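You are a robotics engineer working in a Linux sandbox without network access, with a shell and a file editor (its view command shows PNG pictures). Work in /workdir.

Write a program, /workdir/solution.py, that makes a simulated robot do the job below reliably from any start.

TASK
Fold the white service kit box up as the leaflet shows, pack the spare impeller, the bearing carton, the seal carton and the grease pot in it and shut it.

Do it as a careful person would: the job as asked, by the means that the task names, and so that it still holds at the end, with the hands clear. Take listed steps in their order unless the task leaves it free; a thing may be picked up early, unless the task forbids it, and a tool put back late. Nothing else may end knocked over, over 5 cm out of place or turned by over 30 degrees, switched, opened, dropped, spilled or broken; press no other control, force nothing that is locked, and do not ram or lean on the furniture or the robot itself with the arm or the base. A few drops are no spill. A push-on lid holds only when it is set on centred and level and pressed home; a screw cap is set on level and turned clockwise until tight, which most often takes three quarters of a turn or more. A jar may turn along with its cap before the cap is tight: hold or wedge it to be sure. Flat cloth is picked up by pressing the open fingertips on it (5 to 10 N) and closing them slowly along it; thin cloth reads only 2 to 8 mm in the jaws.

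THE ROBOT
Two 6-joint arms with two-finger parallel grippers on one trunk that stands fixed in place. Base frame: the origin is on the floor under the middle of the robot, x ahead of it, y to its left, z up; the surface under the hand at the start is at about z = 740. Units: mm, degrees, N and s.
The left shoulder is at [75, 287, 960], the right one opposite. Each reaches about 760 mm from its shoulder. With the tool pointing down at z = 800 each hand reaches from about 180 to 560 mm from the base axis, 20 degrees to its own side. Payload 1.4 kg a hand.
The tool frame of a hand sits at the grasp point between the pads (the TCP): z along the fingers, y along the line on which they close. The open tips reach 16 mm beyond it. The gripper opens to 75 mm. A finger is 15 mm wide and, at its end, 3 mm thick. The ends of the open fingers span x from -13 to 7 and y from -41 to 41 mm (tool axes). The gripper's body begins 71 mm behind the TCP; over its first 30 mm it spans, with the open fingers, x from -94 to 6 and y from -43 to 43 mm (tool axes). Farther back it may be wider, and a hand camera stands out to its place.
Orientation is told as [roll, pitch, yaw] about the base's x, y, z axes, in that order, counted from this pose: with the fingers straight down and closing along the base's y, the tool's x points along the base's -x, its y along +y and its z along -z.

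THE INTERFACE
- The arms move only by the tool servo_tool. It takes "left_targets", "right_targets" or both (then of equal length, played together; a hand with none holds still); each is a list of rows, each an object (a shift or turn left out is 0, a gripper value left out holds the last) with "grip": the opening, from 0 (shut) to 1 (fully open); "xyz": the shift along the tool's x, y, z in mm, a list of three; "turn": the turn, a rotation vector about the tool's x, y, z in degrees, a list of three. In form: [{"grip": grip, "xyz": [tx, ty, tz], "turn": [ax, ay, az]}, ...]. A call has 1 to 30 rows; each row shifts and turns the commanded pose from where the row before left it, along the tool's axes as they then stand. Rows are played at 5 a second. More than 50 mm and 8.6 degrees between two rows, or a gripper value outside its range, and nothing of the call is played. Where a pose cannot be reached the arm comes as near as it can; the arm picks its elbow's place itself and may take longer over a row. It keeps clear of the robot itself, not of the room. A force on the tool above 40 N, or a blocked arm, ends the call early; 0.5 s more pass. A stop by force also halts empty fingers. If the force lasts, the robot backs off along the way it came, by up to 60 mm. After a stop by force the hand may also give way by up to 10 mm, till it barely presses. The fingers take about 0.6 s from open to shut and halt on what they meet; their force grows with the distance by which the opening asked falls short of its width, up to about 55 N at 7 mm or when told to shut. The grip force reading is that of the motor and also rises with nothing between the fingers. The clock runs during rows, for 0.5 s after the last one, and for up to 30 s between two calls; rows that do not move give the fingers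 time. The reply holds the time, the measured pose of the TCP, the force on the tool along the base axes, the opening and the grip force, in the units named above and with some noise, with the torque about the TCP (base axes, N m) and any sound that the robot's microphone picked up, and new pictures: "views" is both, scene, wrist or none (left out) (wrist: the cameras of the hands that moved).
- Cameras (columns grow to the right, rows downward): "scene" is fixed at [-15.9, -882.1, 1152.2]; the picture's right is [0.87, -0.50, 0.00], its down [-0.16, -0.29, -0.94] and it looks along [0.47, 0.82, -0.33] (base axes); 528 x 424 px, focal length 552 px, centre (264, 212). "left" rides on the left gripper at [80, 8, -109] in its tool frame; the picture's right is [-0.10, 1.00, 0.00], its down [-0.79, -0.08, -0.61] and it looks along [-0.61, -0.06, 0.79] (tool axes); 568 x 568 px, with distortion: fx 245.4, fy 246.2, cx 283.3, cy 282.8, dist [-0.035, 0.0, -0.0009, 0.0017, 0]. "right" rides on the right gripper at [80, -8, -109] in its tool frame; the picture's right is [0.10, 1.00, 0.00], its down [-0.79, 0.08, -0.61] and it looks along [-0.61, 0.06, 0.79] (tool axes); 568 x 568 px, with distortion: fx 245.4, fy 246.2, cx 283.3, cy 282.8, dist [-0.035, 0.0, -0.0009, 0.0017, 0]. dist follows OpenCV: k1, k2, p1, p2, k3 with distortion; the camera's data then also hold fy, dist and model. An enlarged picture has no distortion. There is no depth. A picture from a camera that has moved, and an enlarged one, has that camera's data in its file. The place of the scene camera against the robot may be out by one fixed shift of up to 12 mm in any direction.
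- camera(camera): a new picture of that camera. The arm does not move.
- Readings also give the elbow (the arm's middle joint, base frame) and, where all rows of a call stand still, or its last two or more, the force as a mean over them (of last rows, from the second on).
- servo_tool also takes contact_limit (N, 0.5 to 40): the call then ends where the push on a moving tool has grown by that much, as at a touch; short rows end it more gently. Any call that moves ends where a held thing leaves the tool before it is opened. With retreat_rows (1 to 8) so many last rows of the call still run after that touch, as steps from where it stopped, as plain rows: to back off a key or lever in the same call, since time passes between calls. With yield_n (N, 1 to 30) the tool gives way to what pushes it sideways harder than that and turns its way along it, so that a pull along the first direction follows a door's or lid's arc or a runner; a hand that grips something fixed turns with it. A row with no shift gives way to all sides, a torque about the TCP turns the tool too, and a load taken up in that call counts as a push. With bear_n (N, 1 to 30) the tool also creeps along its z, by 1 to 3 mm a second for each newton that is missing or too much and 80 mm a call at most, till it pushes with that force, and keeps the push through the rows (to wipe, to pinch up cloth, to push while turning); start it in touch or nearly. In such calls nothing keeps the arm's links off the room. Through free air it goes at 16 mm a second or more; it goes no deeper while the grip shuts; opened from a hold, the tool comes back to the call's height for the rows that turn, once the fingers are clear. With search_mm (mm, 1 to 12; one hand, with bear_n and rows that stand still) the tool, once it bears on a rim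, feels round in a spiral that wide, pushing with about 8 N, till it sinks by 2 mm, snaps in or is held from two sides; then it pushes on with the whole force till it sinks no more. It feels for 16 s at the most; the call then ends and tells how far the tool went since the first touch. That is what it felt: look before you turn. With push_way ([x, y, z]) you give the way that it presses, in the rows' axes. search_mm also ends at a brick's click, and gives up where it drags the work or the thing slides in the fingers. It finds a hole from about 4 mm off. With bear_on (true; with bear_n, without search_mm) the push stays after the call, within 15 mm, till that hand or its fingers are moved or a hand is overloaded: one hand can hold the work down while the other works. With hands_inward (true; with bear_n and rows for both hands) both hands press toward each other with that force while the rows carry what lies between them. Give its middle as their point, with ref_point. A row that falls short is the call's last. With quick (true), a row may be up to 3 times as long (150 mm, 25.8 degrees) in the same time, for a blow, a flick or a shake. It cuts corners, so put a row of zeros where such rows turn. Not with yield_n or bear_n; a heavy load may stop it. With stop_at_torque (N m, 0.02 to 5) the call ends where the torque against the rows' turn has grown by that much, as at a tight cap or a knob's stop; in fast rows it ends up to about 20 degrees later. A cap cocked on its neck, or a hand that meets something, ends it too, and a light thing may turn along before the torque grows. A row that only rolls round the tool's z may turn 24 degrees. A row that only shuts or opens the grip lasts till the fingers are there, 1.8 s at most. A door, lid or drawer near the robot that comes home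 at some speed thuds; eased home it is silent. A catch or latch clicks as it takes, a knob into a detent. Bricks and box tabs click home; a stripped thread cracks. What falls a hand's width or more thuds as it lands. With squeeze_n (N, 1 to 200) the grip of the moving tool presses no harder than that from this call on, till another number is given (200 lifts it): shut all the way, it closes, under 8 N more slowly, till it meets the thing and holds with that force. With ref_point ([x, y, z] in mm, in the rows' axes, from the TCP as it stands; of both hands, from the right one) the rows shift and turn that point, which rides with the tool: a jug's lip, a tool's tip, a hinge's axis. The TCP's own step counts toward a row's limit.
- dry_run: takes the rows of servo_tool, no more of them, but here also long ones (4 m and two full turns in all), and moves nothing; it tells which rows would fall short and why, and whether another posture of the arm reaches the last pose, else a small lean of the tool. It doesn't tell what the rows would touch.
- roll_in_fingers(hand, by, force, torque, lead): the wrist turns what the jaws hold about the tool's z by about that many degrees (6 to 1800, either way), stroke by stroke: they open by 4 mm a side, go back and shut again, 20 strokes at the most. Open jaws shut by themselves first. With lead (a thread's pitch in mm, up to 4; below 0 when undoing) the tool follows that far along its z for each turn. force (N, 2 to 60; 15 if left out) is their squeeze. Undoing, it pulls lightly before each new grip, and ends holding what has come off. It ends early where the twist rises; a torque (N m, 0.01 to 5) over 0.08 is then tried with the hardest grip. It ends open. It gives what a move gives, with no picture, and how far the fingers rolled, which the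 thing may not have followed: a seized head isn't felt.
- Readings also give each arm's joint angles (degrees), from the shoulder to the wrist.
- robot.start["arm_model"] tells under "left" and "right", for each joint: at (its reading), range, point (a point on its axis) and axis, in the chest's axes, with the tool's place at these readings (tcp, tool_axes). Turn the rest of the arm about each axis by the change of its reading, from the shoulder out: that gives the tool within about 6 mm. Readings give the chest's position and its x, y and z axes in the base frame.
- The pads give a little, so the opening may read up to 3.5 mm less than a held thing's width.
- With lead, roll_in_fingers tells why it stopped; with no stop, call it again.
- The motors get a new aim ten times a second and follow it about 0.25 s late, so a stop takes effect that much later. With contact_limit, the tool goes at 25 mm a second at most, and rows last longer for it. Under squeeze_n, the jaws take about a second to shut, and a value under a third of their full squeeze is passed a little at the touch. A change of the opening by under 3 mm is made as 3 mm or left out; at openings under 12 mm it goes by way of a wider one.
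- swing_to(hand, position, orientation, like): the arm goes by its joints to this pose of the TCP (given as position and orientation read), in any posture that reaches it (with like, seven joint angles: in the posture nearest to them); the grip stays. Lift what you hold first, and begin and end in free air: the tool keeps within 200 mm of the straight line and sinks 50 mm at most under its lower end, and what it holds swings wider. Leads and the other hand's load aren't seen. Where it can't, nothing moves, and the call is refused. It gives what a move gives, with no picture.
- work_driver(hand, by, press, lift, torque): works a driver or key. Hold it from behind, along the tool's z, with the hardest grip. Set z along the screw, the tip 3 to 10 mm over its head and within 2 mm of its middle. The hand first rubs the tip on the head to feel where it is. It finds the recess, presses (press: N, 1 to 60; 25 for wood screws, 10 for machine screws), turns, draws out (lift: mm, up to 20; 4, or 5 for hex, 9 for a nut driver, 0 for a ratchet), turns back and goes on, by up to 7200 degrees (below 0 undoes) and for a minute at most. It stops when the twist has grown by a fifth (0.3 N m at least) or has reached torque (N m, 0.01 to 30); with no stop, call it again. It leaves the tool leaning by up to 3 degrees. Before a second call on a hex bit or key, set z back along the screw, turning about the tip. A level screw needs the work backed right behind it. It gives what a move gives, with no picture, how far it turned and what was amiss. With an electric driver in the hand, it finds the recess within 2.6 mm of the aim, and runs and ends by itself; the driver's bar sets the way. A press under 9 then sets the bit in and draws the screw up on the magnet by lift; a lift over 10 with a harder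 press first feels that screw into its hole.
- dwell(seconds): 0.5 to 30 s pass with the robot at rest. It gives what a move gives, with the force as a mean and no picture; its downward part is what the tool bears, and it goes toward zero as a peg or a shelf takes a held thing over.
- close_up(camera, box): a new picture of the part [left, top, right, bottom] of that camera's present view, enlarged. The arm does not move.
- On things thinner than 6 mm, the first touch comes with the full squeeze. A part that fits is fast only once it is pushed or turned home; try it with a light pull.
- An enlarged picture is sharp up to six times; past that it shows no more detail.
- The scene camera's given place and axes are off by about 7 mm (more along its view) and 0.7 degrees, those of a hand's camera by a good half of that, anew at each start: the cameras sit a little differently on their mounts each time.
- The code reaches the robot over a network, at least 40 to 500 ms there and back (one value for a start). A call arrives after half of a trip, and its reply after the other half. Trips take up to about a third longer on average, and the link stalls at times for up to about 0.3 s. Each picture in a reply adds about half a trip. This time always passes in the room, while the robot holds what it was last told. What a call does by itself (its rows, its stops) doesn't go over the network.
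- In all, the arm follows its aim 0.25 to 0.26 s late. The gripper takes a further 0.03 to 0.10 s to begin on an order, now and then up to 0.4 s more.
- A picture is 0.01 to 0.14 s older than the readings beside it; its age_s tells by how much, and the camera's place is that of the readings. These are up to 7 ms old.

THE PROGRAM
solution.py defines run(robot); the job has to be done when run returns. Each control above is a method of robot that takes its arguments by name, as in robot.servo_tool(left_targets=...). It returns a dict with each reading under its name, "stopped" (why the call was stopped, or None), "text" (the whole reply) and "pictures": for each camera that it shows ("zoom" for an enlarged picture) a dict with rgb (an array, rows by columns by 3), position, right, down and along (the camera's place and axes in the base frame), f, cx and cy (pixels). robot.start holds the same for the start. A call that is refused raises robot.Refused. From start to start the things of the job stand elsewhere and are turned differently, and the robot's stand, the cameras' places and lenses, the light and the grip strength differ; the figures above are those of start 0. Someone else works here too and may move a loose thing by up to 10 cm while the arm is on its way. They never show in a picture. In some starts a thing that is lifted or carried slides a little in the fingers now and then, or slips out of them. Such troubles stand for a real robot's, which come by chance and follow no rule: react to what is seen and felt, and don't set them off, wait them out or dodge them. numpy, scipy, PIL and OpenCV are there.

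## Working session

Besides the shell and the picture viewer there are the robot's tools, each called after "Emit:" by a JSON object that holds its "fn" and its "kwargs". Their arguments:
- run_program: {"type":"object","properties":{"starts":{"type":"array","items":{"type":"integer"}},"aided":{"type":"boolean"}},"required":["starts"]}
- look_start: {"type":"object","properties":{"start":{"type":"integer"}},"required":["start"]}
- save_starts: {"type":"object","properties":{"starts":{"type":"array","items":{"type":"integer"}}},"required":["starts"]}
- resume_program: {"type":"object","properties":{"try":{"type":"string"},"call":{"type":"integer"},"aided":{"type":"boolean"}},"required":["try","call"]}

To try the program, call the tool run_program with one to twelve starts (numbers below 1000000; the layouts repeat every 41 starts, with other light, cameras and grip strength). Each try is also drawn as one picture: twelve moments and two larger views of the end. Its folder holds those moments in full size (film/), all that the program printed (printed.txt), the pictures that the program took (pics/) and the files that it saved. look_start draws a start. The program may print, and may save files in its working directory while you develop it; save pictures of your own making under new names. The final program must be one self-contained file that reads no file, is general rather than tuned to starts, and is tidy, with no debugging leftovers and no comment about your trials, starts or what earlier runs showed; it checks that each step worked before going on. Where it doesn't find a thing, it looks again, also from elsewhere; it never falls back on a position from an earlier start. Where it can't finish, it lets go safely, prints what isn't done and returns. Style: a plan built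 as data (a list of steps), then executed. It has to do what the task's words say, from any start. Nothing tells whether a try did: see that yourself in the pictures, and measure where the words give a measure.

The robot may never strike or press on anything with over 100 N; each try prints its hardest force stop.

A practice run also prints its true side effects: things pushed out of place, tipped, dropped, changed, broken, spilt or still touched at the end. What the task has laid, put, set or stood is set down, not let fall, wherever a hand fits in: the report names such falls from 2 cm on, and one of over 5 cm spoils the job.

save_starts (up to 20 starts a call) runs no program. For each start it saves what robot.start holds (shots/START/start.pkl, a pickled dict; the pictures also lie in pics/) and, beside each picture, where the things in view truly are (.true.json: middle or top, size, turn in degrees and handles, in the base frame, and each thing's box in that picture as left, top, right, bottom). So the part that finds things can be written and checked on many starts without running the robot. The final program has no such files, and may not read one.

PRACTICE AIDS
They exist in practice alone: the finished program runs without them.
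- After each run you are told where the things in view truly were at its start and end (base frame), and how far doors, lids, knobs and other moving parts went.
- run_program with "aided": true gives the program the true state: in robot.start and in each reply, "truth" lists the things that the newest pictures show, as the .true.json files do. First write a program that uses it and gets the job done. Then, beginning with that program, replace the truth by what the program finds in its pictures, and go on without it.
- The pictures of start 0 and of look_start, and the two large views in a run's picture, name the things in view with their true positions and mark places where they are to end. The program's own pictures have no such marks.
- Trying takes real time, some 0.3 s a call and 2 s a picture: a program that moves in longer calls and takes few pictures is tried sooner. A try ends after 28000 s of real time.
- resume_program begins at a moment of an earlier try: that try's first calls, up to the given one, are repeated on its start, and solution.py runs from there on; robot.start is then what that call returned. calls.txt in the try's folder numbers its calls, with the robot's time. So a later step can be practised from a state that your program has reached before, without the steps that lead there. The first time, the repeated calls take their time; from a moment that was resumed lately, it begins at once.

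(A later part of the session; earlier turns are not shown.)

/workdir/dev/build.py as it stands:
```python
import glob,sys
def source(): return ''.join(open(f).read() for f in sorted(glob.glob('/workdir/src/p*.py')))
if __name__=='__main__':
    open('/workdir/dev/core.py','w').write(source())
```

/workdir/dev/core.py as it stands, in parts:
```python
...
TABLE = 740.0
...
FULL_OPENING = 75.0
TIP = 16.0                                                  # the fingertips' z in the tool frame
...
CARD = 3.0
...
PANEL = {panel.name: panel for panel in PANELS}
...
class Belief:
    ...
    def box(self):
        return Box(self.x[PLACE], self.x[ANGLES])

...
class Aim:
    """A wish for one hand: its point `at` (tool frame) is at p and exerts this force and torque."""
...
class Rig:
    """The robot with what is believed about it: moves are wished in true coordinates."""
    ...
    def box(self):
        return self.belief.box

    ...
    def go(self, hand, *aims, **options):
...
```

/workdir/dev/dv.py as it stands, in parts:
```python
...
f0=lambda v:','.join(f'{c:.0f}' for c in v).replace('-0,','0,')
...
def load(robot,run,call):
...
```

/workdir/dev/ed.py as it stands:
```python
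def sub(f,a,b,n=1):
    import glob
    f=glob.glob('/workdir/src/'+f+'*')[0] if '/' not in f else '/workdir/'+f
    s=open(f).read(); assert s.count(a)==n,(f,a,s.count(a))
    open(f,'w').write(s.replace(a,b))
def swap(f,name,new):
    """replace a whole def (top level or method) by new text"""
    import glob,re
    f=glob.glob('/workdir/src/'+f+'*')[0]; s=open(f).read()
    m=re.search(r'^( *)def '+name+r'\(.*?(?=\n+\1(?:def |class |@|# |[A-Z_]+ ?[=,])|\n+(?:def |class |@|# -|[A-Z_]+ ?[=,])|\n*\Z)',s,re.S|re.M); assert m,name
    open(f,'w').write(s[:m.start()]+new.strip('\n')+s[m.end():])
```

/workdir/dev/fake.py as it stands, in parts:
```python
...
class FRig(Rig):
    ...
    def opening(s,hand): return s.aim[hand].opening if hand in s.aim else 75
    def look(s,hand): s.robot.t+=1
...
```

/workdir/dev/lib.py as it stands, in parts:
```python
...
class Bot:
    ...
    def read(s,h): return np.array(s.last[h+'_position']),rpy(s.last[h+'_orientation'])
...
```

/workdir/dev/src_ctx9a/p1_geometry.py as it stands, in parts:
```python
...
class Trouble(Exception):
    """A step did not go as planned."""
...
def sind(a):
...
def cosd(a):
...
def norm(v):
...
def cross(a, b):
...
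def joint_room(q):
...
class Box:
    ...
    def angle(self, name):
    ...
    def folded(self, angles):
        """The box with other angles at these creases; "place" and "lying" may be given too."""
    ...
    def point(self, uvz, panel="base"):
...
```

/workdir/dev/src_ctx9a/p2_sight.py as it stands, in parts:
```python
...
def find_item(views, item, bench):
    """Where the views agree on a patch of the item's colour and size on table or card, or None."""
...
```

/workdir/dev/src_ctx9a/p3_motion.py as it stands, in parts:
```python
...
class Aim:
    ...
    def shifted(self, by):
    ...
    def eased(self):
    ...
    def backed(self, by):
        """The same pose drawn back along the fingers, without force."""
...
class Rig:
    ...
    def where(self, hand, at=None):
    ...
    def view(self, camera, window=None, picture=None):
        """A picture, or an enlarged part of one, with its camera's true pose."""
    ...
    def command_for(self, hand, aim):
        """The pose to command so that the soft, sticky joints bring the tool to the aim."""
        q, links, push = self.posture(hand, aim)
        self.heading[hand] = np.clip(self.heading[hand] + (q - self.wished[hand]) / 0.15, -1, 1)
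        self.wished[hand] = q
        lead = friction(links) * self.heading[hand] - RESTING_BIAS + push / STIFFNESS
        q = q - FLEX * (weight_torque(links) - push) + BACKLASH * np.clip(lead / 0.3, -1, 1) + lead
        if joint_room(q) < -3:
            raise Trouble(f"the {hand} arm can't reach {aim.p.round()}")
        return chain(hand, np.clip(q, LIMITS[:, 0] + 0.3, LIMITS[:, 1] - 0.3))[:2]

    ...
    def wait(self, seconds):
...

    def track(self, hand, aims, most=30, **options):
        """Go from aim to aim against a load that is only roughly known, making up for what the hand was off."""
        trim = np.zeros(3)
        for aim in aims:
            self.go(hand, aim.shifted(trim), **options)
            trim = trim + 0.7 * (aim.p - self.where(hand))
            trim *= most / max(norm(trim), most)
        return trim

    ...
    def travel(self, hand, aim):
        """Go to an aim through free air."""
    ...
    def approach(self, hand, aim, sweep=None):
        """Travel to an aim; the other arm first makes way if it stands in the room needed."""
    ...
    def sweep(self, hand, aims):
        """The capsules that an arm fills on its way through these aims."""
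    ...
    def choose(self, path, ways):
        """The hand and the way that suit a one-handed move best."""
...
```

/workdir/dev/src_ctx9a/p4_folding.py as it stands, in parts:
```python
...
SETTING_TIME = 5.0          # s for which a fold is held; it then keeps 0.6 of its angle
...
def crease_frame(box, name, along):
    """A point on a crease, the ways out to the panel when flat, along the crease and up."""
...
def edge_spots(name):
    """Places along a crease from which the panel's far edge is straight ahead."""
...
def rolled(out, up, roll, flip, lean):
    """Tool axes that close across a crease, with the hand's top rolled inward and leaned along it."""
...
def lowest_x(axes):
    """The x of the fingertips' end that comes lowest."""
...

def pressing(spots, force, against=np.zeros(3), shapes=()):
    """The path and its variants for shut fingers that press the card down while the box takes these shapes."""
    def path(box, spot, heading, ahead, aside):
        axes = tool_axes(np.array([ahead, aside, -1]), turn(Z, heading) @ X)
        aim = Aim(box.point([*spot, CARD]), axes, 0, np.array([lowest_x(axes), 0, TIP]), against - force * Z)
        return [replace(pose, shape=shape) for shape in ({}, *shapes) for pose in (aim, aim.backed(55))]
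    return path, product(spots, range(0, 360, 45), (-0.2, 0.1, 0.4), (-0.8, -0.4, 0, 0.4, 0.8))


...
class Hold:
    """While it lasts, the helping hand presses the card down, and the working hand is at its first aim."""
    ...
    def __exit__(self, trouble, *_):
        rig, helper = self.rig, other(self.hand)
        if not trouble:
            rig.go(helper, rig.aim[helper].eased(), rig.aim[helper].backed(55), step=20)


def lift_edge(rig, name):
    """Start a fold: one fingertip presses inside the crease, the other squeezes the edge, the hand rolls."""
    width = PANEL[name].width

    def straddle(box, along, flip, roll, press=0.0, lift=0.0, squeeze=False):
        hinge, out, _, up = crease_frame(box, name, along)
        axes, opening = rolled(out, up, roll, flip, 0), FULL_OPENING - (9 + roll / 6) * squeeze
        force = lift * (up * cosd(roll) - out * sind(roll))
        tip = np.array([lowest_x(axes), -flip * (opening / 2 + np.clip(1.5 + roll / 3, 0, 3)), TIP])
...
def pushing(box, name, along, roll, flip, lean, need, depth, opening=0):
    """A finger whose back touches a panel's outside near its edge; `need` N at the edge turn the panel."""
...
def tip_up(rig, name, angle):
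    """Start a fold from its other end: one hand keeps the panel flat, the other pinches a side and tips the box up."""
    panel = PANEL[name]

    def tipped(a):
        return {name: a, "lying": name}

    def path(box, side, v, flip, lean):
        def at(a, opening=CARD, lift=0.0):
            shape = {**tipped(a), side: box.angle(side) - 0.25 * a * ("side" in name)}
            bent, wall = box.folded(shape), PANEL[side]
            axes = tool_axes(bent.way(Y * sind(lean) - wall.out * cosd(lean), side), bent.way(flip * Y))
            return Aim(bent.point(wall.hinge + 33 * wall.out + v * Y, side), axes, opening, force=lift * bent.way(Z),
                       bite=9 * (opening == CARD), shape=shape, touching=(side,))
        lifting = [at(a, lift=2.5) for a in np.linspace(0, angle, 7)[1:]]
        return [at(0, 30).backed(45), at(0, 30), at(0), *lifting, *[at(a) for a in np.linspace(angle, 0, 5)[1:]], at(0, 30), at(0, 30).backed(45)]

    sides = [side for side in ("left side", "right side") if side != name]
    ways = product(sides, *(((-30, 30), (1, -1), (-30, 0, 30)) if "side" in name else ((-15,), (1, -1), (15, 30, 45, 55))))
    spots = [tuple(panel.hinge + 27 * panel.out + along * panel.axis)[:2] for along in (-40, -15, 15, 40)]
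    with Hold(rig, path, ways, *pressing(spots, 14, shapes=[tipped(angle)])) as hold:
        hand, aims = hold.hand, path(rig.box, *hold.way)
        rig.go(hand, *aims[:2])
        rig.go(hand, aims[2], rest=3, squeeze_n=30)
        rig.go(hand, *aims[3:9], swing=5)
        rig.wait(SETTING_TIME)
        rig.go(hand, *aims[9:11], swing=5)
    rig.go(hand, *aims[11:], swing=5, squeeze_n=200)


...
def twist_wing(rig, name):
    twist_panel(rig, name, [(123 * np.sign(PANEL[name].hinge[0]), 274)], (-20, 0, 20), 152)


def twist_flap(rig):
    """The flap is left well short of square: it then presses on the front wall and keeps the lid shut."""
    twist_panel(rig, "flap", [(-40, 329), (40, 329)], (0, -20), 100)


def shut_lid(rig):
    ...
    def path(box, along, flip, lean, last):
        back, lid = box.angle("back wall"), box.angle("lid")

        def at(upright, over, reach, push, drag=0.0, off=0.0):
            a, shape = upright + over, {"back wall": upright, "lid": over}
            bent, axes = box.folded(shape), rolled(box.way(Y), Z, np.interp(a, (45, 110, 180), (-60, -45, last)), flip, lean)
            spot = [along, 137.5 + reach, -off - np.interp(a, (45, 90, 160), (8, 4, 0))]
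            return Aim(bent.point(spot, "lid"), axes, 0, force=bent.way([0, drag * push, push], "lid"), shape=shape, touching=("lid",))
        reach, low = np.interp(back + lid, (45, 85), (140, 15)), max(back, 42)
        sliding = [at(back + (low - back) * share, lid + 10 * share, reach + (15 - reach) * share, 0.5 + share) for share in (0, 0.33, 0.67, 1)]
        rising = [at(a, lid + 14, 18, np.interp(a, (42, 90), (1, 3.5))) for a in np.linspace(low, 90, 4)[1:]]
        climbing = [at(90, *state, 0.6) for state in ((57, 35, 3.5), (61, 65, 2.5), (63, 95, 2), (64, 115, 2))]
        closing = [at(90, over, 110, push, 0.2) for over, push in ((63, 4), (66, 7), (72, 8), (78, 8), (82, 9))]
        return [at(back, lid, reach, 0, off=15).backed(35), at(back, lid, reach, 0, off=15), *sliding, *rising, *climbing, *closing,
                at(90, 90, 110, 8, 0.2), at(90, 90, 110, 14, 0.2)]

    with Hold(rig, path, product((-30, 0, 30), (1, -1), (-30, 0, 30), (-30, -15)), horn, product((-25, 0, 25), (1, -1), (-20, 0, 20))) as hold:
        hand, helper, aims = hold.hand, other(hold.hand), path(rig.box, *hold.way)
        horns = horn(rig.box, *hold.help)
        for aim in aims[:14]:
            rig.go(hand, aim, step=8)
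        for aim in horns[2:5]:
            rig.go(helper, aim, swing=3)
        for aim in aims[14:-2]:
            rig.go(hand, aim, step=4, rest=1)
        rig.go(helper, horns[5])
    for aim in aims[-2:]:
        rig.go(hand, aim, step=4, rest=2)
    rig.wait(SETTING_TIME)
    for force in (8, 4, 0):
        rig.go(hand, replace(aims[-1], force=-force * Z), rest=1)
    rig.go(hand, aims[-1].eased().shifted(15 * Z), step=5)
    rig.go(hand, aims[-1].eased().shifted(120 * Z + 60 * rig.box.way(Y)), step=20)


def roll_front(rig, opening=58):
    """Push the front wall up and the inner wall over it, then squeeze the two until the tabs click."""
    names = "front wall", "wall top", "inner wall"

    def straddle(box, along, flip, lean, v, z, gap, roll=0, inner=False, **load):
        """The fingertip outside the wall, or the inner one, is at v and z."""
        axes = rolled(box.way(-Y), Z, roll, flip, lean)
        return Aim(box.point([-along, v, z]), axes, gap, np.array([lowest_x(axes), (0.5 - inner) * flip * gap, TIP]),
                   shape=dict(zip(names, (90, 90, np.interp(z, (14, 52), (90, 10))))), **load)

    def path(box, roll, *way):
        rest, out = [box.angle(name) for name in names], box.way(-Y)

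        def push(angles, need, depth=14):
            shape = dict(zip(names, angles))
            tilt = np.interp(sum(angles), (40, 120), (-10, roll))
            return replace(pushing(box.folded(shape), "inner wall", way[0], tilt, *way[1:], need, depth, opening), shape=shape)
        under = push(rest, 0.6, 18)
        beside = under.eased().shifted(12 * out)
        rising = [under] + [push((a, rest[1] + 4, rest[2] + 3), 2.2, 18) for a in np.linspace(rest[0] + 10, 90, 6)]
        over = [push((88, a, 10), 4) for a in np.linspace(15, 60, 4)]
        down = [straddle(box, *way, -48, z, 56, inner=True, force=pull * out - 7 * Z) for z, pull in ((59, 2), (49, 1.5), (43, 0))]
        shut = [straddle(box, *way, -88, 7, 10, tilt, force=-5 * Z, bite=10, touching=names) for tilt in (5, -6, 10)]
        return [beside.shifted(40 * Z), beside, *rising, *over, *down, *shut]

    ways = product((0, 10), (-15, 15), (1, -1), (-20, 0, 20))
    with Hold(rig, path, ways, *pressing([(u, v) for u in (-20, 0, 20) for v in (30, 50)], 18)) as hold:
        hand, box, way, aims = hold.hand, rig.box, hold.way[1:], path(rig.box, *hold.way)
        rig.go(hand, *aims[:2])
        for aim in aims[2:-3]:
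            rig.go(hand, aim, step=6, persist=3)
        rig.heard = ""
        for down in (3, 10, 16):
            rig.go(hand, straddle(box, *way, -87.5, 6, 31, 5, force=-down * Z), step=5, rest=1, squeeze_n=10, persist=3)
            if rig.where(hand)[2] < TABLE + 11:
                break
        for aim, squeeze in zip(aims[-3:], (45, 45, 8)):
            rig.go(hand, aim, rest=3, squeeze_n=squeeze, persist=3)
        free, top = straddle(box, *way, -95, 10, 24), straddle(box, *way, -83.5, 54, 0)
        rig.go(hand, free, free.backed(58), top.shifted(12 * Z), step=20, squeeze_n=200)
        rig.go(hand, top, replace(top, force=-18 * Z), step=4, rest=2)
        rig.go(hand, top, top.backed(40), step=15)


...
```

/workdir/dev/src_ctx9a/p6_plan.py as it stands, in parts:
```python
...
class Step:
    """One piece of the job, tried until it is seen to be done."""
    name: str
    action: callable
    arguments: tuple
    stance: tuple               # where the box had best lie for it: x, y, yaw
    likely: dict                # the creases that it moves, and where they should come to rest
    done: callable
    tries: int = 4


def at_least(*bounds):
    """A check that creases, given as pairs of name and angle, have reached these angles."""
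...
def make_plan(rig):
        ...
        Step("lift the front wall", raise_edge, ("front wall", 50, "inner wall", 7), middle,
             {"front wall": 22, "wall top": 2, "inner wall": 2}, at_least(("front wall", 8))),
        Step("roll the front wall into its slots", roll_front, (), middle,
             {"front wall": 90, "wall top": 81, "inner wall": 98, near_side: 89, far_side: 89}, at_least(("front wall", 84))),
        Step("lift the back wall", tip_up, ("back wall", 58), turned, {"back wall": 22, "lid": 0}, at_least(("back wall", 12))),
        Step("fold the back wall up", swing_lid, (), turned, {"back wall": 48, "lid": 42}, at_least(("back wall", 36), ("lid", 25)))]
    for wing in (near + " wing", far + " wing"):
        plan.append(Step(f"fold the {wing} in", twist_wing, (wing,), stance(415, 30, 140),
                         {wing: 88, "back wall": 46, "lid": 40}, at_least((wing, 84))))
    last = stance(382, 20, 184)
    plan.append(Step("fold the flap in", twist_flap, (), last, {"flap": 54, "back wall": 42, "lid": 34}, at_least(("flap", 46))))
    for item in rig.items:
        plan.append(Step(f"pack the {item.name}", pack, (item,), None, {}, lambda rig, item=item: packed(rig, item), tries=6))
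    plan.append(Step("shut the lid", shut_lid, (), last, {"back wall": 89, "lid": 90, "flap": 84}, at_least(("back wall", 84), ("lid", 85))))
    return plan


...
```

```bash
cd /workdir; for r in 079_start2 079_start10 078_start2 078_start13; do echo == $r; grep -B5 -A3 -m1 "SOUND" runs/$r/log.txt | sed -E 's/^([0-9]+) [a-z_<>]+ /\1 /' | cut -c1-120; done; echo; grep -c . runs/079_start19/log.txt; dev/seg 079_start19 403 421 | cut -c1-110; sed -n '/^class Panel/,/^class Box/p' src/p1_geometry.py
```

```text
== 079_start2
307 r@-16,-51,46 e-1,-3,-3 r-1,0,-1 F0,-1,-9 w55/1 WT=92 IW=15 LS=90 RS=90
308 r@-16,-51,44 e-1,-3,1 r-1,0,-1 F0,1,-10 w55/0 WT=88 IW=24
309 r@-13,-91,9 e2,-3,3 r0,0,-1 F1,3,-6 w30/3 IW=61 FW=90 WT=97
310 r@-14,-86,9 e1,2,2 r1,0,-1 F1,1,-6 w9/45 box391,-25,741,0,0 IW=111 WT=69
311 r@-13,-86,8 e2,2,1 r-2,-2,2 F-4,-8,-5 w10/47 IW=113 WT=67
SOUND 312 ['heard: click, click']
312 r@-13,-89,8 e2,-1,1 r1,0,-1 F1,3,-7 w13/12 IW=101 WT=80
313 r@-10,-81,70 e5,2,4 r1,-1,-0 F1,0,0 w0/37
314 r@-18,-83,52 e-3,0,-2 r0,1,1 F0,0,-22 w0/38
== 079_start10
334 l@15,-54,47 e0,-6,-2 r-2,0,1 F-1,0,-10 w55/0 IW=19
335 l@15,-55,42 e0,-7,-1 r-2,0,1 F0,2,-10 w55/0 WT=86 IW=33 FW=84
336 l@13,-91,9 e-2,-3,3 r0,0,1 F-3,4,-7 w30/4 IW=62 FW=89 WT=97
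337 l@12,-88,9 e-3,0,2 r2,0,1 F2,1,-6 w9/37 box375,26,741,180,0 FW=90 IW=111 WT=69
338 l@12,-86,7 e-3,2,0 r-2,1,-1 F5,-9,-4 w10/44
SOUND 339 ['heard: click, click']
339 l@12,-90,7 e-3,-2,-0 r1,-1,2 F-1,4,-6 w14/11 IW=101 WT=80
340 l@13,-83,65 e-2,0,-1 r0,0,-0 F-2,0,-0 w0/42
341 l@16,-86,54 e1,-2,0 r0,-1,-0 F0,0,-23 w0/42
== 078_start2
462 r@-10,-91,7 e5,-3,1 r0,-1,-1 F2,2,-4 w31/2 IW=60 FW=90 WT=97
463 r@-10,-89,6 e5,-1,-1 r2,-1,-1 F-2,1,-4 w9/45 IW=110 WT=70 LS=88 RS=88
464 r@-10,-88,6 e5,0,-1 r-2,-2,2 F-5,-8,-2 w10/46 IW=112 WT=68
465 r@-9,-90,6 e6,-2,-1 r1,0,-1 F1,4,-4 w13/10 IW=102 WT=78
466 r@-14,-84,66 e1,0,0 r1,0,1 F2,0,-1 w0/40
SOUND 467 ['heard: click, click']
467 r@-17,-85,52 e-2,-1,-2 r1,0,1 F1,-2,-22 w0/40 WT=81 IW=98
468 r@-24,-83,93 e4,1,1 r1,-1,-0 F0,-1,1 w0/40
469 l@-2,71,56 e8,0,4 r0,-1,0 F0,1,1 w0/40
== 078_start13
495 l@12,-49,44 e-3,-1,1 r-1,1,1 F1,1,-8 w55/0 WT=89 IW=21
496 l@10,-91,12 e-5,-3,6 r-1,1,1 F-2,3,-6 w30/3 IW=60 FW=90 WT=98
497 l@10,-89,10 e-5,-2,4 r0,1,1 F-1,3,-12 w30/5
498 l@10,-87,10 e-5,1,3 r2,0,1 F2,1,-5 w9/43 IW=110 WT=70 RS=88
499 l@10,-87,9 e-5,1,2 r-2,2,-1 F5,-7,-4 w10/47 IW=112 WT=68
SOUND 500 ['heard: click, click']
500 l@10,-89,9 e-5,-1,2 r1,0,2 F0,4,-5 w14/11 IW=101 WT=80
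501 l@13,-79,69 e-2,5,3 r0,0,-0 F-2,2,-0 w0/42
502 l@19,-78,53 e4,5,-1 r1,-1,-1 F0,1,-21 w0/42 WT=86 IW=94

448
403ro l@16,-64,51 e1,-5,4 F-4,3,-8 w58/0 FW=73 RFE=116 RS=92 LFE=119 LS=92
404ro l@16,-64,51 e1,-9,8 F-4,3,-10 w57/0
405ro l@16,-64,51 e1,-13,11 r-2,0,0 F-4,4,-13 w57/0
406ro l@19,-45,100 e4,32,5 r5,0,-3 F-1,0,1 w58/0 RS=84 FW=52 RFE=90 LFE=91 LS=84
407ro l@18,-45,90 e3,22,-1 r4,-1,-1 F-2,1,-0 w58/0
408ro l@20,-41,79 e5,16,-5 r3,-1,-1 F-2,2,0 w58/0
409ro l@20,-44,67 e5,6,-7 F-1,2,-0 w58/0
410ro l@34,-69,37 e19,-21,-22 r-5,-3,1 F-1,0,-2 w58/0
411ro l@39,-72,28 e24,-24,-21 r-6,-4,1 F0,0,-1 w58/0 FW=48
412ro l@32,-68,25 e17,-20,-18 r-5,-3,1 F1,0,-1 w58/0
413ro l@30,-121,15 e15,-33,9 r-7,-3,1 F-4,5,-12 w33/10 FW=55 WT=45 RFE=89 IW=45
414ro l@29,-119,14 e14,-32,8 r-7,-3,1 F-4,5,-18 w32/8 FW=57 WT=43
415ro l@29,-119,14 e14,-32,8 r-7,-3,1 F-3,6,-24 w33/12
416ro l@30,-108,9 e15,-20,2 r-5,-3,0 F-1,2,-8 w32/37 FW=56 WT=41 IW=46
417ro l@29,-110,5 e14,-22,-2 r-4,-3,0 F2,1,-5 w32/36 FW=44 RFE=82
418ro l@28,-108,12 e13,-20,5 r-4,-3,1 F-2,4,-10 w33/9 FW=60 RFE=84 RS=83
419ro l@31,-95,56 e16,-11,-10 r-3,-2,-0 F-6,3,3 w2/58 box394,27,745,-178,2 WT=15 IW=-1 FW=77 RFE=88 BW=3
420ro l@29,-122,35 e14,-39,-19 r-8,-3,0 F4,6,-12 w2/58 box394,27,741,-179,0 WT=56 FW=43 BW=0
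421ro l@38,-96,77 e9,-13,-14 r-2,-3,2 F1,1,7 w2/58 box390,28,756,-176,10 WT=17 FW=67 BW=10
class Panel:
    """A panel of the flat blank: u to the box's right, v toward the lid, from the base's middle."""
    name: str
    parent: str
    outline: list           # the first two points lie on the crease
    creases: tuple = (0,)   # the outline's sides that are creases; the others are cut

    def __post_init__(self):
        self.outline = np.array(self.outline, float)
        flat = np.c_[self.outline, np.full(len(self.outline), CARD / 2)]
        self.hinge = (flat[0] + flat[1]) / 2
        along, inward = unit(flat[1] - flat[0]), flat.mean(0) - self.hinge
        self.out = unit(inward - along * (inward @ along))
        self.axis = cross(self.out, Z)
        sides = np.roll(flat, -1, 0) - flat
        self.normals = unit(cross(sides, Z)) * np.sign(cross(sides[0], inward)[2])
        self.corners = flat
        self.width = ((flat - self.hinge) @ self.out).max()


def both_ways(half):
    """A whole outline from its right half, which begins on the crease."""
    return [(-half[0][0], half[0][1])] + half + [(-u, v) for u, v in half[:0:-1]]


def make_panels():
    panels = [
        Panel("base", None, both_ways([(96.5, -86.6), (96.5, 86.5)]), (0, 1, 2, 3)),
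        Panel("front wall", "base", both_ways([(96.5, -86.6), (96.5, -137.7)]), (0, 2)),
        Panel("wall top", "front wall", both_ways([(94.5, -137.7), (94, -144.5)]), (0, 2)),
        Panel("inner wall", "wall top", both_ways([(94, -144.5), (90.8, -192.8)])),
        Panel("back wall", "base", both_ways([(96.5, 86.5), (96.5, 137.5)]), (0, 2)),
        Panel("lid", "back wall", both_ways([(92, 137.5), (92, 300.4)]), (0, 1, 2, 3)),
        Panel("flap", "lid", both_ways([(86.7, 300.4), (75.1, 343)]))]
    wing = [(92, 294), (92, 143), (99.7, 145.5), (108.1, 151.1), (116.9, 160.4), (125.1, 173.4),
            (134.2, 190.6), (134.1, 277.7)]
    ear = [(145.4, 83), (98.7, 83), (98.7, 142.2), (135.7, 142.2), (145.4, 122)]
    for name, s in (("right", 1), ("left", -1)):
        panels += [
            Panel(name + " side", "base", np.array([(96.5, -83), (96.5, 83), (147.4, 83), (147.4, -83)]) * [s, 1], (0, 1, 3)),
            Panel(name + " front ear", name + " side", np.array(ear) * [s, -1]),
            Panel(name + " back ear", name + " side", np.array(ear) * [s, 1]),
            Panel(name + " wing", "lid", np.array(wing) * [s, 1])]
    return panels


PANELS = make_panels()
INDEX = {panel.name: i for i, panel in enumerate(PANELS)}
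PANEL = {panel.name: panel for panel in PANELS}
RIM_NORMALS = np.array([np.resize(panel.normals, (8, 3)).T for panel in PANELS])
RIM_LEVELS = np.array([np.resize((panel.corners * panel.normals).sum(1), 8) for panel in PANELS])


class Box:
```

```bash
cd /workdir; cat dev/ck.py | head -30; ls runs/079_start10/pics | grep -E "^(40[0-9]|53[3-5])" | tr '\n' ' '; cat runs/079_start10/pics/402*.json | head -c 700; sed -n '/^class Item/,/^KIT/p;/^KIT/,/^$/p' src/p1_geometry.py; sed -n '/^class Box/,$p' src/p1_geometry.py
```

```text
"""offline rig from a checkpoint"""
from fake import *
import fake
def ck(run,call,cls=FRig):
    n,d,true=pickle.load(open(glob.glob(f'/workdir/runs/{run}/ck/{call}.pkl')[0],'rb')); rig=cls.__new__(cls); rig.__dict__={"caution":{"other arm":0,"body":0},**d}; rig.robot=FR(0); rig.robot.start=rig.reply; return rig
NM=[f'f{i}' for i in range(8)]+['pa0','pa1','pa2','motor','bracket','cam','J5','J4','fore','upper']
class Near(FRig):
    def play(s,poses,rows_per_call,persist=0,**o):
        n=len(next(iter(poses.values())))
        C={h:arm_capsules(h,np.array([joints_for(h,p,a) for p,a,g in poses[h]] if h in poses else [joints_for(h,*s.command[h])]*n),np.array([g for p,a,g in poses[h]]) if h in poses else np.full(n,s.opening(h))) for h in HANDS}
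        a,b=C['left'],C['right']; G=segment_gaps(a[:,:,None],b[:,None])-RADII[:,None]-RADII; w=who()
        if G.min()<40:
            k=np.unravel_index(G.argmin(),G.shape)[0]; o=np.argsort(G[k].ravel())[:3]; print(w,f'row{k+1}/{n}',*[f'{NM[i//18]}-{NM[i%18]}:{G[k].ravel()[i]:.0f}' for i in o])
        for h in poses:
            s.command[h]=poses[h][-1][:2]
            if body_room(C[h]).min()<15:
                k=body_room(C[h]).argmin(); x=C[h][k][:-2,:,0]-RADII[:-2,None]; i=x.min(1).argmin(); print(w,h,'body',body_room(C[h]).round(),NM[i],C[h][k][i].round().tolist())
405_zoom.json 405_zoom.png 406_zoom.json 406_zoom.png 408_left.json 408_left.png 534_left.json 534_left.png class Item:
    """A thing to pack. Its coloured part reaches from `foot` up to its top."""
    name: str
    colour: str
    width: float
    height: float
    square: bool
    foot: float = 0.0
    place: np.ndarray = None    # the middle of its underside
    yaw: float = 0.0

    def corners(self):
        """Points that span its coloured part."""
        count, radius = (4, self.width / 2 ** 0.5) if self.square else (24, self.width / 2)
        angles = self.yaw + 45 + np.arange(count) * 360 / count
        return self.place + np.array([(radius * cosd(a), radius * sind(a), z) for a in angles for z in (self.foot, self.height)])

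    def distances(self, points):
        x, y, z = parts((points - self.place) @ turn(Z, self.yaw))
        aside = np.maximum(abs(x), abs(y)) if self.square else np.hypot(x, y)
        return np.maximum(aside - self.width / 2, z - self.height)


KIT = [Item("impeller", "black", 54, 18, False), Item("bearing carton", "green", 50, 17, True),
KIT = [Item("impeller", "black", 54, 18, False), Item("bearing carton", "green", 50, 17, True),
       Item("seal carton", "orange", 42, 19, True), Item("grease pot", "red", 45, 18, False, foot=13)]

class Box:
    """The box with its place on the table (x, y, yaw), its creases' angles and the panel on which it lies."""

    def __init__(self, place, angles, lying="base"):
        self.place, self.angles = np.array(place, float), np.array(angles, float)
        self.axes, self.variants = turn(Z, place[2]), {}
        self.origin = np.array([place[0], place[1], TABLE])
        turns, shifts = [self.axes], [self.origin]
        for panel, angle in zip(PANELS[1:], self.angles[1:]):
            i, fold = INDEX[panel.parent], turn(panel.axis, angle)
            turns.append(turns[i] @ fold)
            shifts.append(shifts[i] + turns[i] @ (panel.hinge - fold @ panel.hinge))
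        level = self.axes @ turns[INDEX[lying]].T
        self.turns, self.shifts = level @ turns, self.origin + (shifts - shifts[INDEX[lying]]) @ level.T

    def angle(self, name):
        return self.angles[INDEX[name]]

    def folded(self, angles):
        """The box with other angles at these creases; "place" and "lying" may be given too."""
        key = tuple(angles.items())
        if key not in self.variants:
            changed = [angles.get(panel.name, angle) for panel, angle in zip(PANELS, self.angles)]
            self.variants[key] = Box(angles.get("place", self.place), changed, angles.get("lying", "base"))
        return self.variants[key]

    def point(self, uvz, panel="base"):
        i = INDEX[panel]
        return np.asarray(uvz, float) @ self.turns[i].T + self.shifts[i]

    def way(self, uvz, panel="base"):
        return self.turns[INDEX[panel]] @ np.asarray(uvz, float)

    def corners(self, names=INDEX):
        return np.concatenate([self.point(PANEL[name].corners, name) for name in names])

    def local(self, point):
        return (point - self.origin) @ self.axes

    def beyond_rims(self, local):
        """How far points given in each panel's own frame lie outside its outline."""
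        return (local @ RIM_NORMALS - RIM_LEVELS[:, None]).max(2)

    def hits(self, eye, points):
        """For each panel and each ray from the eye, where they meet: 1 is at the point, inf is never."""
        start, ray = (eye - self.shifts)[:, None] @ self.turns, (points - eye) @ self.turns
        t = (CARD / 2 - start[..., 2]) / np.where(abs(ray[..., 2]) < 1e-6, 1e-6, ray[..., 2])
        return np.where((self.beyond_rims(start + ray * t[..., None]) <= 0) & (t > 0), t, np.inf)

    def distances(self, points):
        """Distance of each point from each panel."""
        local = (points - self.shifts[:, None]) @ self.turns
        return np.hypot(np.maximum(self.beyond_rims(local), 0), local[..., 2] - CARD / 2) - CARD / 2

    def clearances(self, points, radii, ignored):
        """How far balls keep from the panels, but for those that each one may ignore; far ones count as 25 mm off."""
        corners, radii = self.corners(), np.broadcast_to(radii, points.shape[:-1])
        near = np.maximum(corners.min(0) - points, points - corners.max(0)).max(-1) < radii + 25
        gaps = np.full(near.shape, 25.0)
        gaps[near] = np.where(np.broadcast_to(ignored, (*near.shape, len(PANELS)))[near].T, 25, self.distances(points[near]) - radii[near]).min(0)
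        return np.minimum(gaps, 25)cat: 'runs/079_start10/pics/402*.json': No such file or directory
```

```bash
cd /workdir; ls runs/079_start10/pics | grep png | tr '\n' ' ' | cut -c1-1500; sed -n '398,406p' runs/079_start10/calls.txt | cut -c1-100; cat dev/fake.py
```

```text
000_left.png 000_right.png 000_scene.png 003_zoom.png 004_left.png 006_left.png 009_left.png 013_left.png 015_left.png 018_left.png 022_zoom.png 023_right.png 026_zoom.png 027_right.png 029_right.png 032_right.png 034_right.png 037_right.png 040_left.png 041_right.png 042_scene.png 043_left.png 044_right.png 045_scene.png 047_zoom.png 050_zoom.png 066_zoom.png 069_zoom.png 071_zoom.png 087_zoom.png 089_zoom.png 105_zoom.png 111_left.png 119_zoom.png 120_zoom.png 122_left.png 137_zoom.png 138_zoom.png 141_right.png 146_right.png 171_zoom.png 172_zoom.png 173_left.png 174_right.png 175_scene.png 177_left.png 184_zoom.png 185_zoom.png 187_right.png 192_right.png 204_zoom.png 205_zoom.png 207_left.png 213_left.png 237_zoom.png 238_zoom.png 239_left.png 240_right.png 241_scene.png 243_left.png 249_zoom.png 250_zoom.png 252_left.png 258_left.png 268_zoom.png 269_zoom.png 271_left.png 277_left.png 287_zoom.png 288_zoom.png 290_right.png 295_right.png 305_zoom.png 306_zoom.png 308_right.png 314_right.png 323_zoom.png 324_zoom.png 327_left.png 333_left.png 357_zoom.png 358_zoom.png 360_left.png 366_left.png 393_zoom.png 394_zoom.png 395_left.png 396_right.png 397_scene.png 399_right.png 405_zoom.png 406_zoom.png 408_left.png 414_left.png 426_zoom.png 427_zoom.png 429_right.png 435_right.png 444_zoom.png 445_zoom.png 446_left.png 447_right.png 448_scene.png 449_zoom.png 450_zoom.png 451_left.png 452_right.png 453_scene.png 459_zoom.png 460_zoom.png 461_left.png 462_right.png 463_scene.
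398 898.9 s camera
399 899.3 s camera
400 899.8 s close_up
401 900.2 s close_up
402 902.5 s camera
403 902.8 s camera
404 903.2 s camera
405 904.8 s servo_tool
406 906.3 s servo_tool
"""offline dry run of the whole plan: ideal arms, no pictures. usage: fake.py STARTS [first last]"""
import sys; sys.path.insert(0,'/workdir/dev')
from core import *
import core,pickle,time,traceback,json,glob
np.set_printoptions(precision=0,suppress=True,linewidth=170)
f0=lambda v:','.join(f'{c:.0f}' for c in v)
def truth(s):
    T={}
    for f in glob.glob(f'/workdir/shots/{s}/pics/*.true.json'):
        d=json.load(open(f))
        for t in (d if isinstance(d,list) else d['things']): T[t['name']]=t
    return T
BENCH={**pickle.load(open('/workdir/dev/bench0.pkl','rb')),**pickle.load(open('/workdir/dev/bench1.pkl','rb'))}
class FR:
    def __init__(s,n): s.start=pickle.load(open(f'/workdir/shots/{n}/start.pkl','rb')); s.start['pictures']={}
    def dwell(s,seconds): s.t+=seconds; return s.start
    t=0
OUT=[]
def who():
    f=sys._getframe(2)
    while f.f_code.co_name in ('go','move','track','land','play','travel','approach','park'): f=f.f_back
    return f.f_code.co_name+str(f.f_lineno)
class FRig(Rig):
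    def link_angles(s,hand):
        if hand in s.aim: a=s.aim[hand]; return s.belief.link_angles(hand,a.tcp,a.axes)
        return joints_for(hand,*s.read_pose(hand))
    def opening(s,hand): return s.aim[hand].opening if hand in s.aim else 75
    def look(s,hand): s.robot.t+=1
    def play(s,poses,rows_per_call,persist=0,**o):
        n=len(next(iter(poses.values()))); s.robot.t+=.2*n+1
        C={h:arm_capsules(h,np.array([joints_for(h,p,a) for p,a,g in poses[h]] if h in poses else [joints_for(h,*s.command[h])]*n),np.array([g for p,a,g in poses[h]]) if h in poses else np.full(n,s.opening(h))) for h in HANDS}
        w=who(); g=arm_gaps(C['left'],C['right']).min()
        if g<LEAST_GAP-2: OUT.append(f'{w}:gap{g:.0f}')
        for h in poses:
            b=body_room(C[h]).min(); l=(s.bench.leaflet_room(beads(C[h]))-BEAD_RADII).min()
            if b<-2: OUT.append(f'{w}:body{b:.0f}')
            if l<-5: OUT.append(f'{w}:leaf{l:.0f}')
            s.command[h]=poses[h][-1][:2]
def inspect(rig,likely):
    for k,v in likely.items() if not any('SAYS' in o for o in OUT) else (): rig.belief.expect(k,v,1)
    look_round(rig)
def look_round(rig):
    for hand in sorted(HANDS,key=lambda hand:-rig.aim[hand].p[2]): rig.park(hand)
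    rig.robot.t+=2; return []
core.inspect=inspect; core.look_round=look_round; core.spot_items=lambda rig,views:0; core.sight_item=lambda rig,hand,item:0
core.print=lambda *a: OUT.append('SAYS '+' '.join(map(str,a)).split(': ')[-1][:50])
for name in ('carry','drag','set_aside'):
    def wrap(f,name=name):
        def g(rig,*a):
            r=f(rig,*a); OUT.append(name[0]+(f0(rig.box.place) if name!='set_aside' else ':'+a[0].name[:3])); return r
        return g
    setattr(core,name,wrap(getattr(core,name)))
def mk(n):
    T=truth(n); rig=FRig(FR(n)); b=T['white service kit box']; rig.belief.x[PLACE]=*b['centre'][:2],b['yaw']
    B=BENCH[n]; rig.bench=Bench(B.edge,B.leaflet); P=grid(np.arange(B.edge+44,900,24),np.arange(-590,591,24),TABLE).reshape(-1,3)
    for it in rig.items:
        t=[t for k,t in T.items() if k.endswith(it.name) and not k.startswith('goal')][0]; it.place=np.r_[t['centre'][:2],TABLE]; it.yaw=t['yaw']; P=P[it.distances(P)>42]
    rig.bench.spots=P[rig.bench.leaflet_room(P)>42]; return rig
if __name__=='__main__':
    for n in eval(sys.argv[1]):
        t0=time.time(); rig=mk(n); line=f'== {n} e{rig.bench.edge:.0f} L{f0(rig.bench.leaflet)} @{f0(rig.box.place)}'
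        try:
            for k,st in enumerate(make_plan(rig)):
                if len(sys.argv)>2 and k>int(sys.argv[2]): break
                OUT.clear(); st.tries=min(st.tries,2 if st.stance is None else 1); ok=core.perform(rig,st)
                st.stance and len(OUT)==1 and OUT[0][0]=='c' and abs(change_to(rig.box,st.stance)).max()<1 and OUT.clear()
                if OUT: line+=f' |{k} '+' '.join(dict.fromkeys(OUT))
                if not ok: line+=' FAILED'; break
        except Exception: line+=traceback.format_exc()[-700:]
        print(line,f'sim{rig.robot.t:.0f} cpu{time.time()-t0:.0f}',flush=True)
```

```bash
cd /workdir/dev; cat > vs.py <<'EOF'
"""offline find_item on look_round triples: vs.py RUN_startN  (all checkpoints followed by left,right,scene pictures)"""
from dv import *
import glob,json
def pic(f):
    d=json.load(open(f[:-4]+'.json')); d['rgb']=cv2.imread(f)[...,::-1]; return d
def rounds(run):
    calls=[l.split() for l in open(f'/workdir/runs/{run}/calls.txt') if l[0].isdigit()]; pics=sorted(glob.glob(f'/workdir/runs/{run}/pics/*.png'),key=lambda f:int(f.split('/')[-1].split('_')[0]))[3:]
    shots=[int(c[0]) for c in calls if c[3] in('camera','close_up')]; P=dict(zip(shots,pics))
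    for f in sorted(glob.glob(f'/workdir/runs/{run}/ck/*.pkl'),key=lambda f:int(f.split('/')[-1][:-4])):
        n,d,true=pickle.load(open(f,'rb'))
        if [P.get(n+k,'_').split('_')[-1] for k in (1,2,3)]!=['left.png','right.png','scene.png']: continue
        rig=Rig.__new__(Rig); rig.__dict__=d
        yield n,rig,[rig.view(c,picture=pic(P[n+1+k])) for k,c in enumerate(('left','right','scene'))]
if __name__=='__main__':
  for run in sys.argv[1:]:
    for n,rig,views in rounds(run):
        o=[]
        for it in rig.items:
            p=find_item(views,it,rig.bench,rig.box) if 'box' in find_item.__code__.co_varnames[:4] else find_item(views,it,rig.bench)
            if p is None or it.place is None or norm(p-it.place)>25: o.append(f'{it.name[:4]} {it.place is not None and f0(it.place[:2])} -> {p is not None and f0(p[:2])}')
        if o: print(run,n,f0(rig.box.place),*o)
EOF
OMP_NUM_THREADS=1 python3 vs.py 079_start10 079_start0 079_start2 079_start19 2>&1 | cut -c1-200
```

```text
079_start10 401 386,60,172 impe 504,380 -> 300,-32
079_start10 421 386,60,172 impe 300,-32 -> 500,388
079_start10 532 384,20,185 impe False -> 320,-112
079_start0 489 407,35,141 impe 358,466 -> 396,652
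079_start0 528 395,-3,170 impe 396,652 -> 356,456
079_start0 593 386,20,183 impe False -> 420,48
079_start0 655 386,20,183 impe False -> 420,48
079_start0 715 386,20,183 impe False -> 416,48
079_start0 766 386,19,183 impe False -> 420,48
079_start0 822 386,19,183 impe False -> 416,48
079_start2 463 424,-54,47 seal 360,-468 -> False
```

```bash
cd /workdir
cd dev; cat > /tmp/e1.py <<'EOF'
from ed import *
# --- P lift: touch the edge at light load first
swap('p4','lift_edge','''def lift_edge(rig, name, span=64):
    """Start a fold: one fingertip presses inside the crease, the other squeezes the edge, the hand rolls."""
    width = PANEL[name].width

    def straddle(box, along, flip, roll, press=0.0, lift=0.0, inward=0.0, opening=FULL_OPENING, bite=0):
        hinge, out, _, up = crease_frame(box, name, along)
        axes, force = rolled(out, up, roll, flip, 0), lift * (up * cosd(roll) - out * sind(roll))
        tip = np.array([lowest_x(axes), -flip * (opening / 2 + np.clip(1.5 + roll / 3, 0, 3)), TIP])
        return Aim(hinge - out * (span + 3 - width) + up * CARD / 2, axes, opening, tip,
                   force - press * up - inward * out, cross(flip * axes[:, 1] * opening / 1000, force), bite)

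    def squeezing(box, along, flip, roll, press, lift):
        return straddle(box, along, flip, roll, press, lift, 5, span - roll / 6, 26)

    def path(box, *way):
        return [squeezing(box, *way, 22, 19, 4), squeezing(box, *way, -3, 20, 0), straddle(box, *way, -3).shifted(35 * Z)]

    def at(*state):
        return squeezing(box, *way, *state).shifted(off)

    hand, way = rig.choose(path, product(edge_spots(name), (1, -1)))
    rig.approach(hand, path(rig.box, *way)[-1], rig.sweep(hand, path(rig.box, *way)))
    rig.look(hand)
    box = rig.box
    rig.go(hand, straddle(box, *way, -3.5).shifted(10 * Z), step=15)
    rig.go(hand, straddle(box, *way, -3.5, 2), step=4, rest=1)
    touch = straddle(box, *way, -3.5, 2, 0, 1.5, span)
    rig.track(hand, [touch] * 2, most=6, step=3, rest=2)
    off = rig.where(hand) - touch.p
    rig.go(hand, replace(at(-3.5, 20, -1), bite=0))
    for squeeze in (7, 10):
        rig.go(hand, at(-3.5, 20, -1), rest=3, squeeze_n=squeeze)
    rig.go(hand, at(3, 20, 5), swing=1.5, persist=2)
    for a in (9, 15, 22):
        rig.go(hand, at(a, 20, 4.5), swing=0.8, persist=2)
    loose = [straddle(box, *way, *state).shifted(off + up * Z) for *state, up in ((5, 8, 0), (5, 8), (-3, 40))]
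    rig.go(hand, at(5, 14, 0), *loose, rest=1, persist=2)
    rig.go(hand, loose[-1].shifted(35 * Z), step=25, squeeze_n=200)
''')
# --- pinch
sub('p3','''    def track(self, hand''','''    def pinch(self, hand, aim, squeeze):
        """Shut the fingers on card, wait until they are there, and feel that it is between them."""
        for rest in (3, 2, 2):
            self.go(hand, aim, rest=rest, squeeze_n=squeeze)
            if self.opening(hand) < aim.opening + 1:
                break
        if not 0.3 * aim.opening < self.opening(hand) < aim.opening + 5:
            raise Trouble("the card is not flat in the fingers")

    def track(self, hand''')
s=open('../src/p4_folding.py').read()
import re
s,n=re.subn(r'rig\.go\(hand, aims\[2\], rest=3, squeeze_n=(\d+)\)',r'rig.pinch(hand, aims[2], \1)',s); print(n)
open('../src/p4_folding.py','w').write(s)
sub('p3','if joint_room(q) < -3:','if joint_room(q) < -6:')
# --- the helper leaves upward
sub('p4','for pose in (aim, aim.backed(55))]','for pose in (aim, cleared(aim))]')
sub('p4','def pressing(spots','''def cleared(aim):
    """The pose above an aim from which the hand is free to travel."""
    return aim.backed(30).shifted(55 * Z)


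def pressing(spots''')
sub('p4','rig.aim[helper].backed(55), step=20)','cleared(rig.aim[helper]), step=20)')
# --- tipping: a firmer hold
sub('p4','panel.hinge + 27 * panel.out + along','panel.hinge + 24 * panel.out + along')
sub('p4','*pressing(spots, 14, shapes=[tipped(angle)])','*pressing(spots, 21, shapes=[tipped(angle)])')
# --- roll: click loop and second attempt
swap('p4','roll_front','''def roll_front(rig, opening=58):
    """Push the front wall up and the inner wall over it, then squeeze the two until the tabs click."""
    names = "front wall", "wall top", "inner wall"

    def straddle(box, along, flip, lean, v, z, gap, roll=0, inner=False, **load):
        """The fingertip outside the wall, or the inner one, is at v and z."""
        axes = rolled(box.way(-Y), Z, roll, flip, lean)
        return Aim(box.point([-along, v, z]), axes, gap, np.array([lowest_x(axes), (0.5 - inner) * flip * gap, TIP]),
                   shape=dict(zip(names, (90, 90, np.interp(z, (20, 52), (90, 10))))), **load)

    def from_flat(box, roll, *way):
        rest, out = [box.angle(name) for name in names], box.way(-Y)

        def push(angles, need, depth=14):
            shape = dict(zip(names, angles))
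            tilt = np.interp(sum(angles), (40, 120), (-10, roll))
            return replace(pushing(box.folded(shape), "inner wall", way[0], tilt, *way[1:], need, depth, opening), shape=shape)
        under = push(rest, 0.6, 18)
        beside = under.eased().shifted(12 * out)
        rising = [under] + [push((a, rest[1] + 4, rest[2] + 3), 2.2, 18) for a in np.linspace(rest[0] + 10, 90, 6)]
        over = [push((88, a, 10), 4) for a in np.linspace(15, 60, 4)]
        down = [straddle(box, *way, -48, z, 56, inner=True, force=pull * out - 7 * Z) for z, pull in ((59, 2), (49, 1.5), (43, 0))]
        return [beside.shifted(40 * Z), beside, *rising, *over, *down]

    def from_half_rolled(box, _, *way):
        """The outer finger stands the front wall up before the inner one comes down on the inner wall."""
        rest, out = box.angle(names[0]), box.way(-Y)
        rising = [replace(straddle(box, *way, -89 - 35 * cosd(a), 35 * sind(a), 62, -25, force=-push * out), shape={names[0]: a}, touching=names)
                  for a, push in zip(np.linspace(rest, 88, 4), (0, 2, 4, 6))]
        beside = rising[0].shifted(12 * out)
        return [beside.shifted(45 * Z), beside, *rising, straddle(box, *way, -90, 35, 44, -10, force=-4 * out - 7 * Z, touching=names)]

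    def squeezes(box, way, z):
        """Lift the tabs over the base to their slots, then draw the inner wall down."""
        return [straddle(box, *way, -88, z, 10, tilt, force=-down * Z, bite=10, touching=names)
                for tilt, down in ((5, 3), (-6, 3), (10, 7), (10, 18))]

    def path(box, *way):
        begun = sum(box.angle(name) for name in names) > 125
        return (from_half_rolled if begun else from_flat)(box, *way) + squeezes(box, way[1:], 9)

    ways = product((0, 10), (-15, 15), (1, -1), (-20, 0, 20))
    with Hold(rig, path, ways, *pressing([(u, v) for u in (-20, 0, 20) for v in (30, 50)], 18)) as hold:
        hand, box, way, aims = hold.hand, rig.box, hold.way[1:], path(rig.box, *hold.way)
        rig.go(hand, *aims[:2])
        for aim in aims[2:-4]:
            rig.go(hand, aim, step=6, persist=3)
        rig.heard = ""
        for down in (3, 10, 16):
            rig.go(hand, straddle(box, *way, -87.5, 9, 31, 5, force=-down * Z), step=5, rest=1, squeeze_n=10, persist=3)
            if rig.where(hand)[2] < TABLE + 15:
                break
        for z in (11, 17, 17):
            for aim, squeeze in zip(squeezes(box, way, z), (45, 45, 8, 12)):
                if "click" not in rig.heard:
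                    rig.go(hand, aim, rest=3, squeeze_n=squeeze, persist=3)
            if "click" in rig.heard:
                break
            rig.go(hand, *[straddle(box, *way, -90, up, 17, 5) for up in (9, 20)], step=5, rest=1, persist=3)
        free, top = straddle(box, *way, -95, 12, 24), straddle(box, *way, -83.5, 54, 0)
        rig.go(hand, free, free.backed(58), top.shifted(12 * Z), step=20, squeeze_n=200)
        if "click" in rig.heard:
            rig.go(hand, top, replace(top, force=-18 * Z), step=4, rest=2)
            rig.go(hand, top, top.backed(40), step=15)
''')
# --- shutting: press only until flush
sub('p4','''                at(90, 90, 110, 8, 0.2), at(90, 90, 110, 14, 0.2)]''','''                at(90, 90, 110, 12, 0.2)]''')
sub('p4','for aim in aims[14:-2]:','for aim in aims[14:-1]:')
sub('p4','''    for aim in aims[-2:]:
        rig.go(hand, aim, step=4, rest=2)
    rig.wait(SETTING_TIME)
    for force in (8, 4, 0):
        rig.go(hand, replace(aims[-1], force=-force * Z), rest=1)
''','''    for share in (0.1, 0.4, 0.7, 1):
        if rig.where(hand)[2] > aims[-1].p[2]:
            rig.go(hand, replace(aims[-1], force=aims[-1].force * share), step=3, rest=2)
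    rig.wait(SETTING_TIME)
''')
# --- twists keep the lid where it is
sub('p4','274)], (-20, 0, 20), 152)','274)], (0, 20), 152)')
sub('p4','(40, 329)], (0, -20), 100)','(40, 329)], (0, 15), 100)')
sub('p6','{wing: 88, "back wall": 46, "lid": 40}, at_least((wing, 84))','{wing: 88, "back wall": None, "lid": None}, at_least((wing, 80))')
sub('p6','{"flap": 54, "back wall": 42, "lid": 34}, at_least(("flap", 46))','{"flap": 55, "back wall": None, "lid": None}, at_least(("flap", 46))')
sub('p6','where they should come to rest','where they should come to rest (None: as they are)')
EOF
python3 /tmp/e1.py 2>&1 || PYTHONPATH=. python3 /tmp/e1.py; python3 build.py; sed -i 's/for k,v in likely.items() if not any/for k,v in likely.items() if not any/' fake.py; OMP_NUM_THREADS=1 python3 fake.py '[0,2]' & OMP_NUM_THREADS=1 python3 fake.py '[19,13]'; wait
```

```text
Traceback (most recent call last):
  File "/tmp/e1.py", line 1, in <module>
    from ed import *
ModuleNotFoundError: No module named 'ed'
4
== 0 e188 L624,-110,-12 @428,18,-175 |2 s:bea s:gre c364,30,-180 |11 c375,15,-205 |12 c415,-5,-220 |14 SAYS there is no place for the box at which that can be FAILED sim995 cpu33
== 19 e336 L736,-120,0 @507,74,-171 |0 s:gre d456,31,-181 |2 c384,30,-173 |11 c411,15,-184 |12 c415,-5,-220 |14 SAYS there is no place for the box at which that can be FAILED sim1004 cpu45
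== 2 e184 L660,110,-12 @347,-36,-4 |0 s:imp s:gre d427,-35,0 |11 c375,-15,25 |12 c415,-30,33 |13 c415,-30,47 |14 SAYS there is no place for the box at which that can be FAILED sim1045 cpu30
== 13 e288 L756,60,-4 @442,-117,173 |0 d418,50,181 |11 c375,15,155 |12 c415,-5,140 |14 SAYS there is no place for the box at which that can be FAILED sim965 cpu31
```

```bash
cd /workdir/dev; cat > /tmp/e2.py <<'EOF'
from ed import *
sub('p4','aim.backed(30).shifted(55 * Z)','aim.backed(45).shifted(35 * Z)')
sub('p4','(40, 329)], (0, 15), 100)','(40, 329)], (0, -12), 100)')
EOF
PYTHONPATH=. python3 /tmp/e2.py; python3 build.py; cat sc2.py; export OMP_NUM_THREADS=1; python3 fake.py '[0,2]' & python3 fake.py '[19,13]'; wait
```

```text
"""sc2.py STEP xs ys yaws : margins of a plan step over stances"""
from off2 import *
rig=mk(edge=237,leaf=(800,0,0))
for i,st in enumerate(walk(rig)):
    if i==int(sys.argv[1]): break
print(st.name,st.stance)
for x in eval(sys.argv[2]):
  for yaw in eval(sys.argv[4]): print(x,yaw,*[br(pr(rig,st,(x,y,yaw))) for y in eval(sys.argv[3])],flush=True)
== 19 e336 L736,-120,0 @507,74,-171 |0 s:gre d456,31,-181 |2 c384,30,-173 |12 c415,-5,-220 |14 c411,20,-169 |16 s:bea |17 s:sea sim1371 cpu24
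== 0 e188 L624,-110,-12 @428,18,-175 |2 s:bea s:gre c364,30,-180 |12 c415,-5,-220 |14 c382,20,-169 twist_panel1684:gap5 SAYS no free way for the right arm |15 s:imp sim1336 cpu24
== 2 e184 L660,110,-12 @347,-36,-4 |0 s:imp s:gre d427,-35,0 |12 c415,-30,33 |13 c415,-30,47 |14 c382,-20,-11 twist_panel1684:gap5 SAYS no free way for the left arm sim1354 cpu23
== 13 e288 L756,60,-4 @442,-117,173 |0 d418,50,181 |12 c415,-5,140 |14 c382,20,191 twist_panel1684:gap5 SAYS no free way for the right arm |16 s:bea |18 s:gre sim1346 cpu24
```

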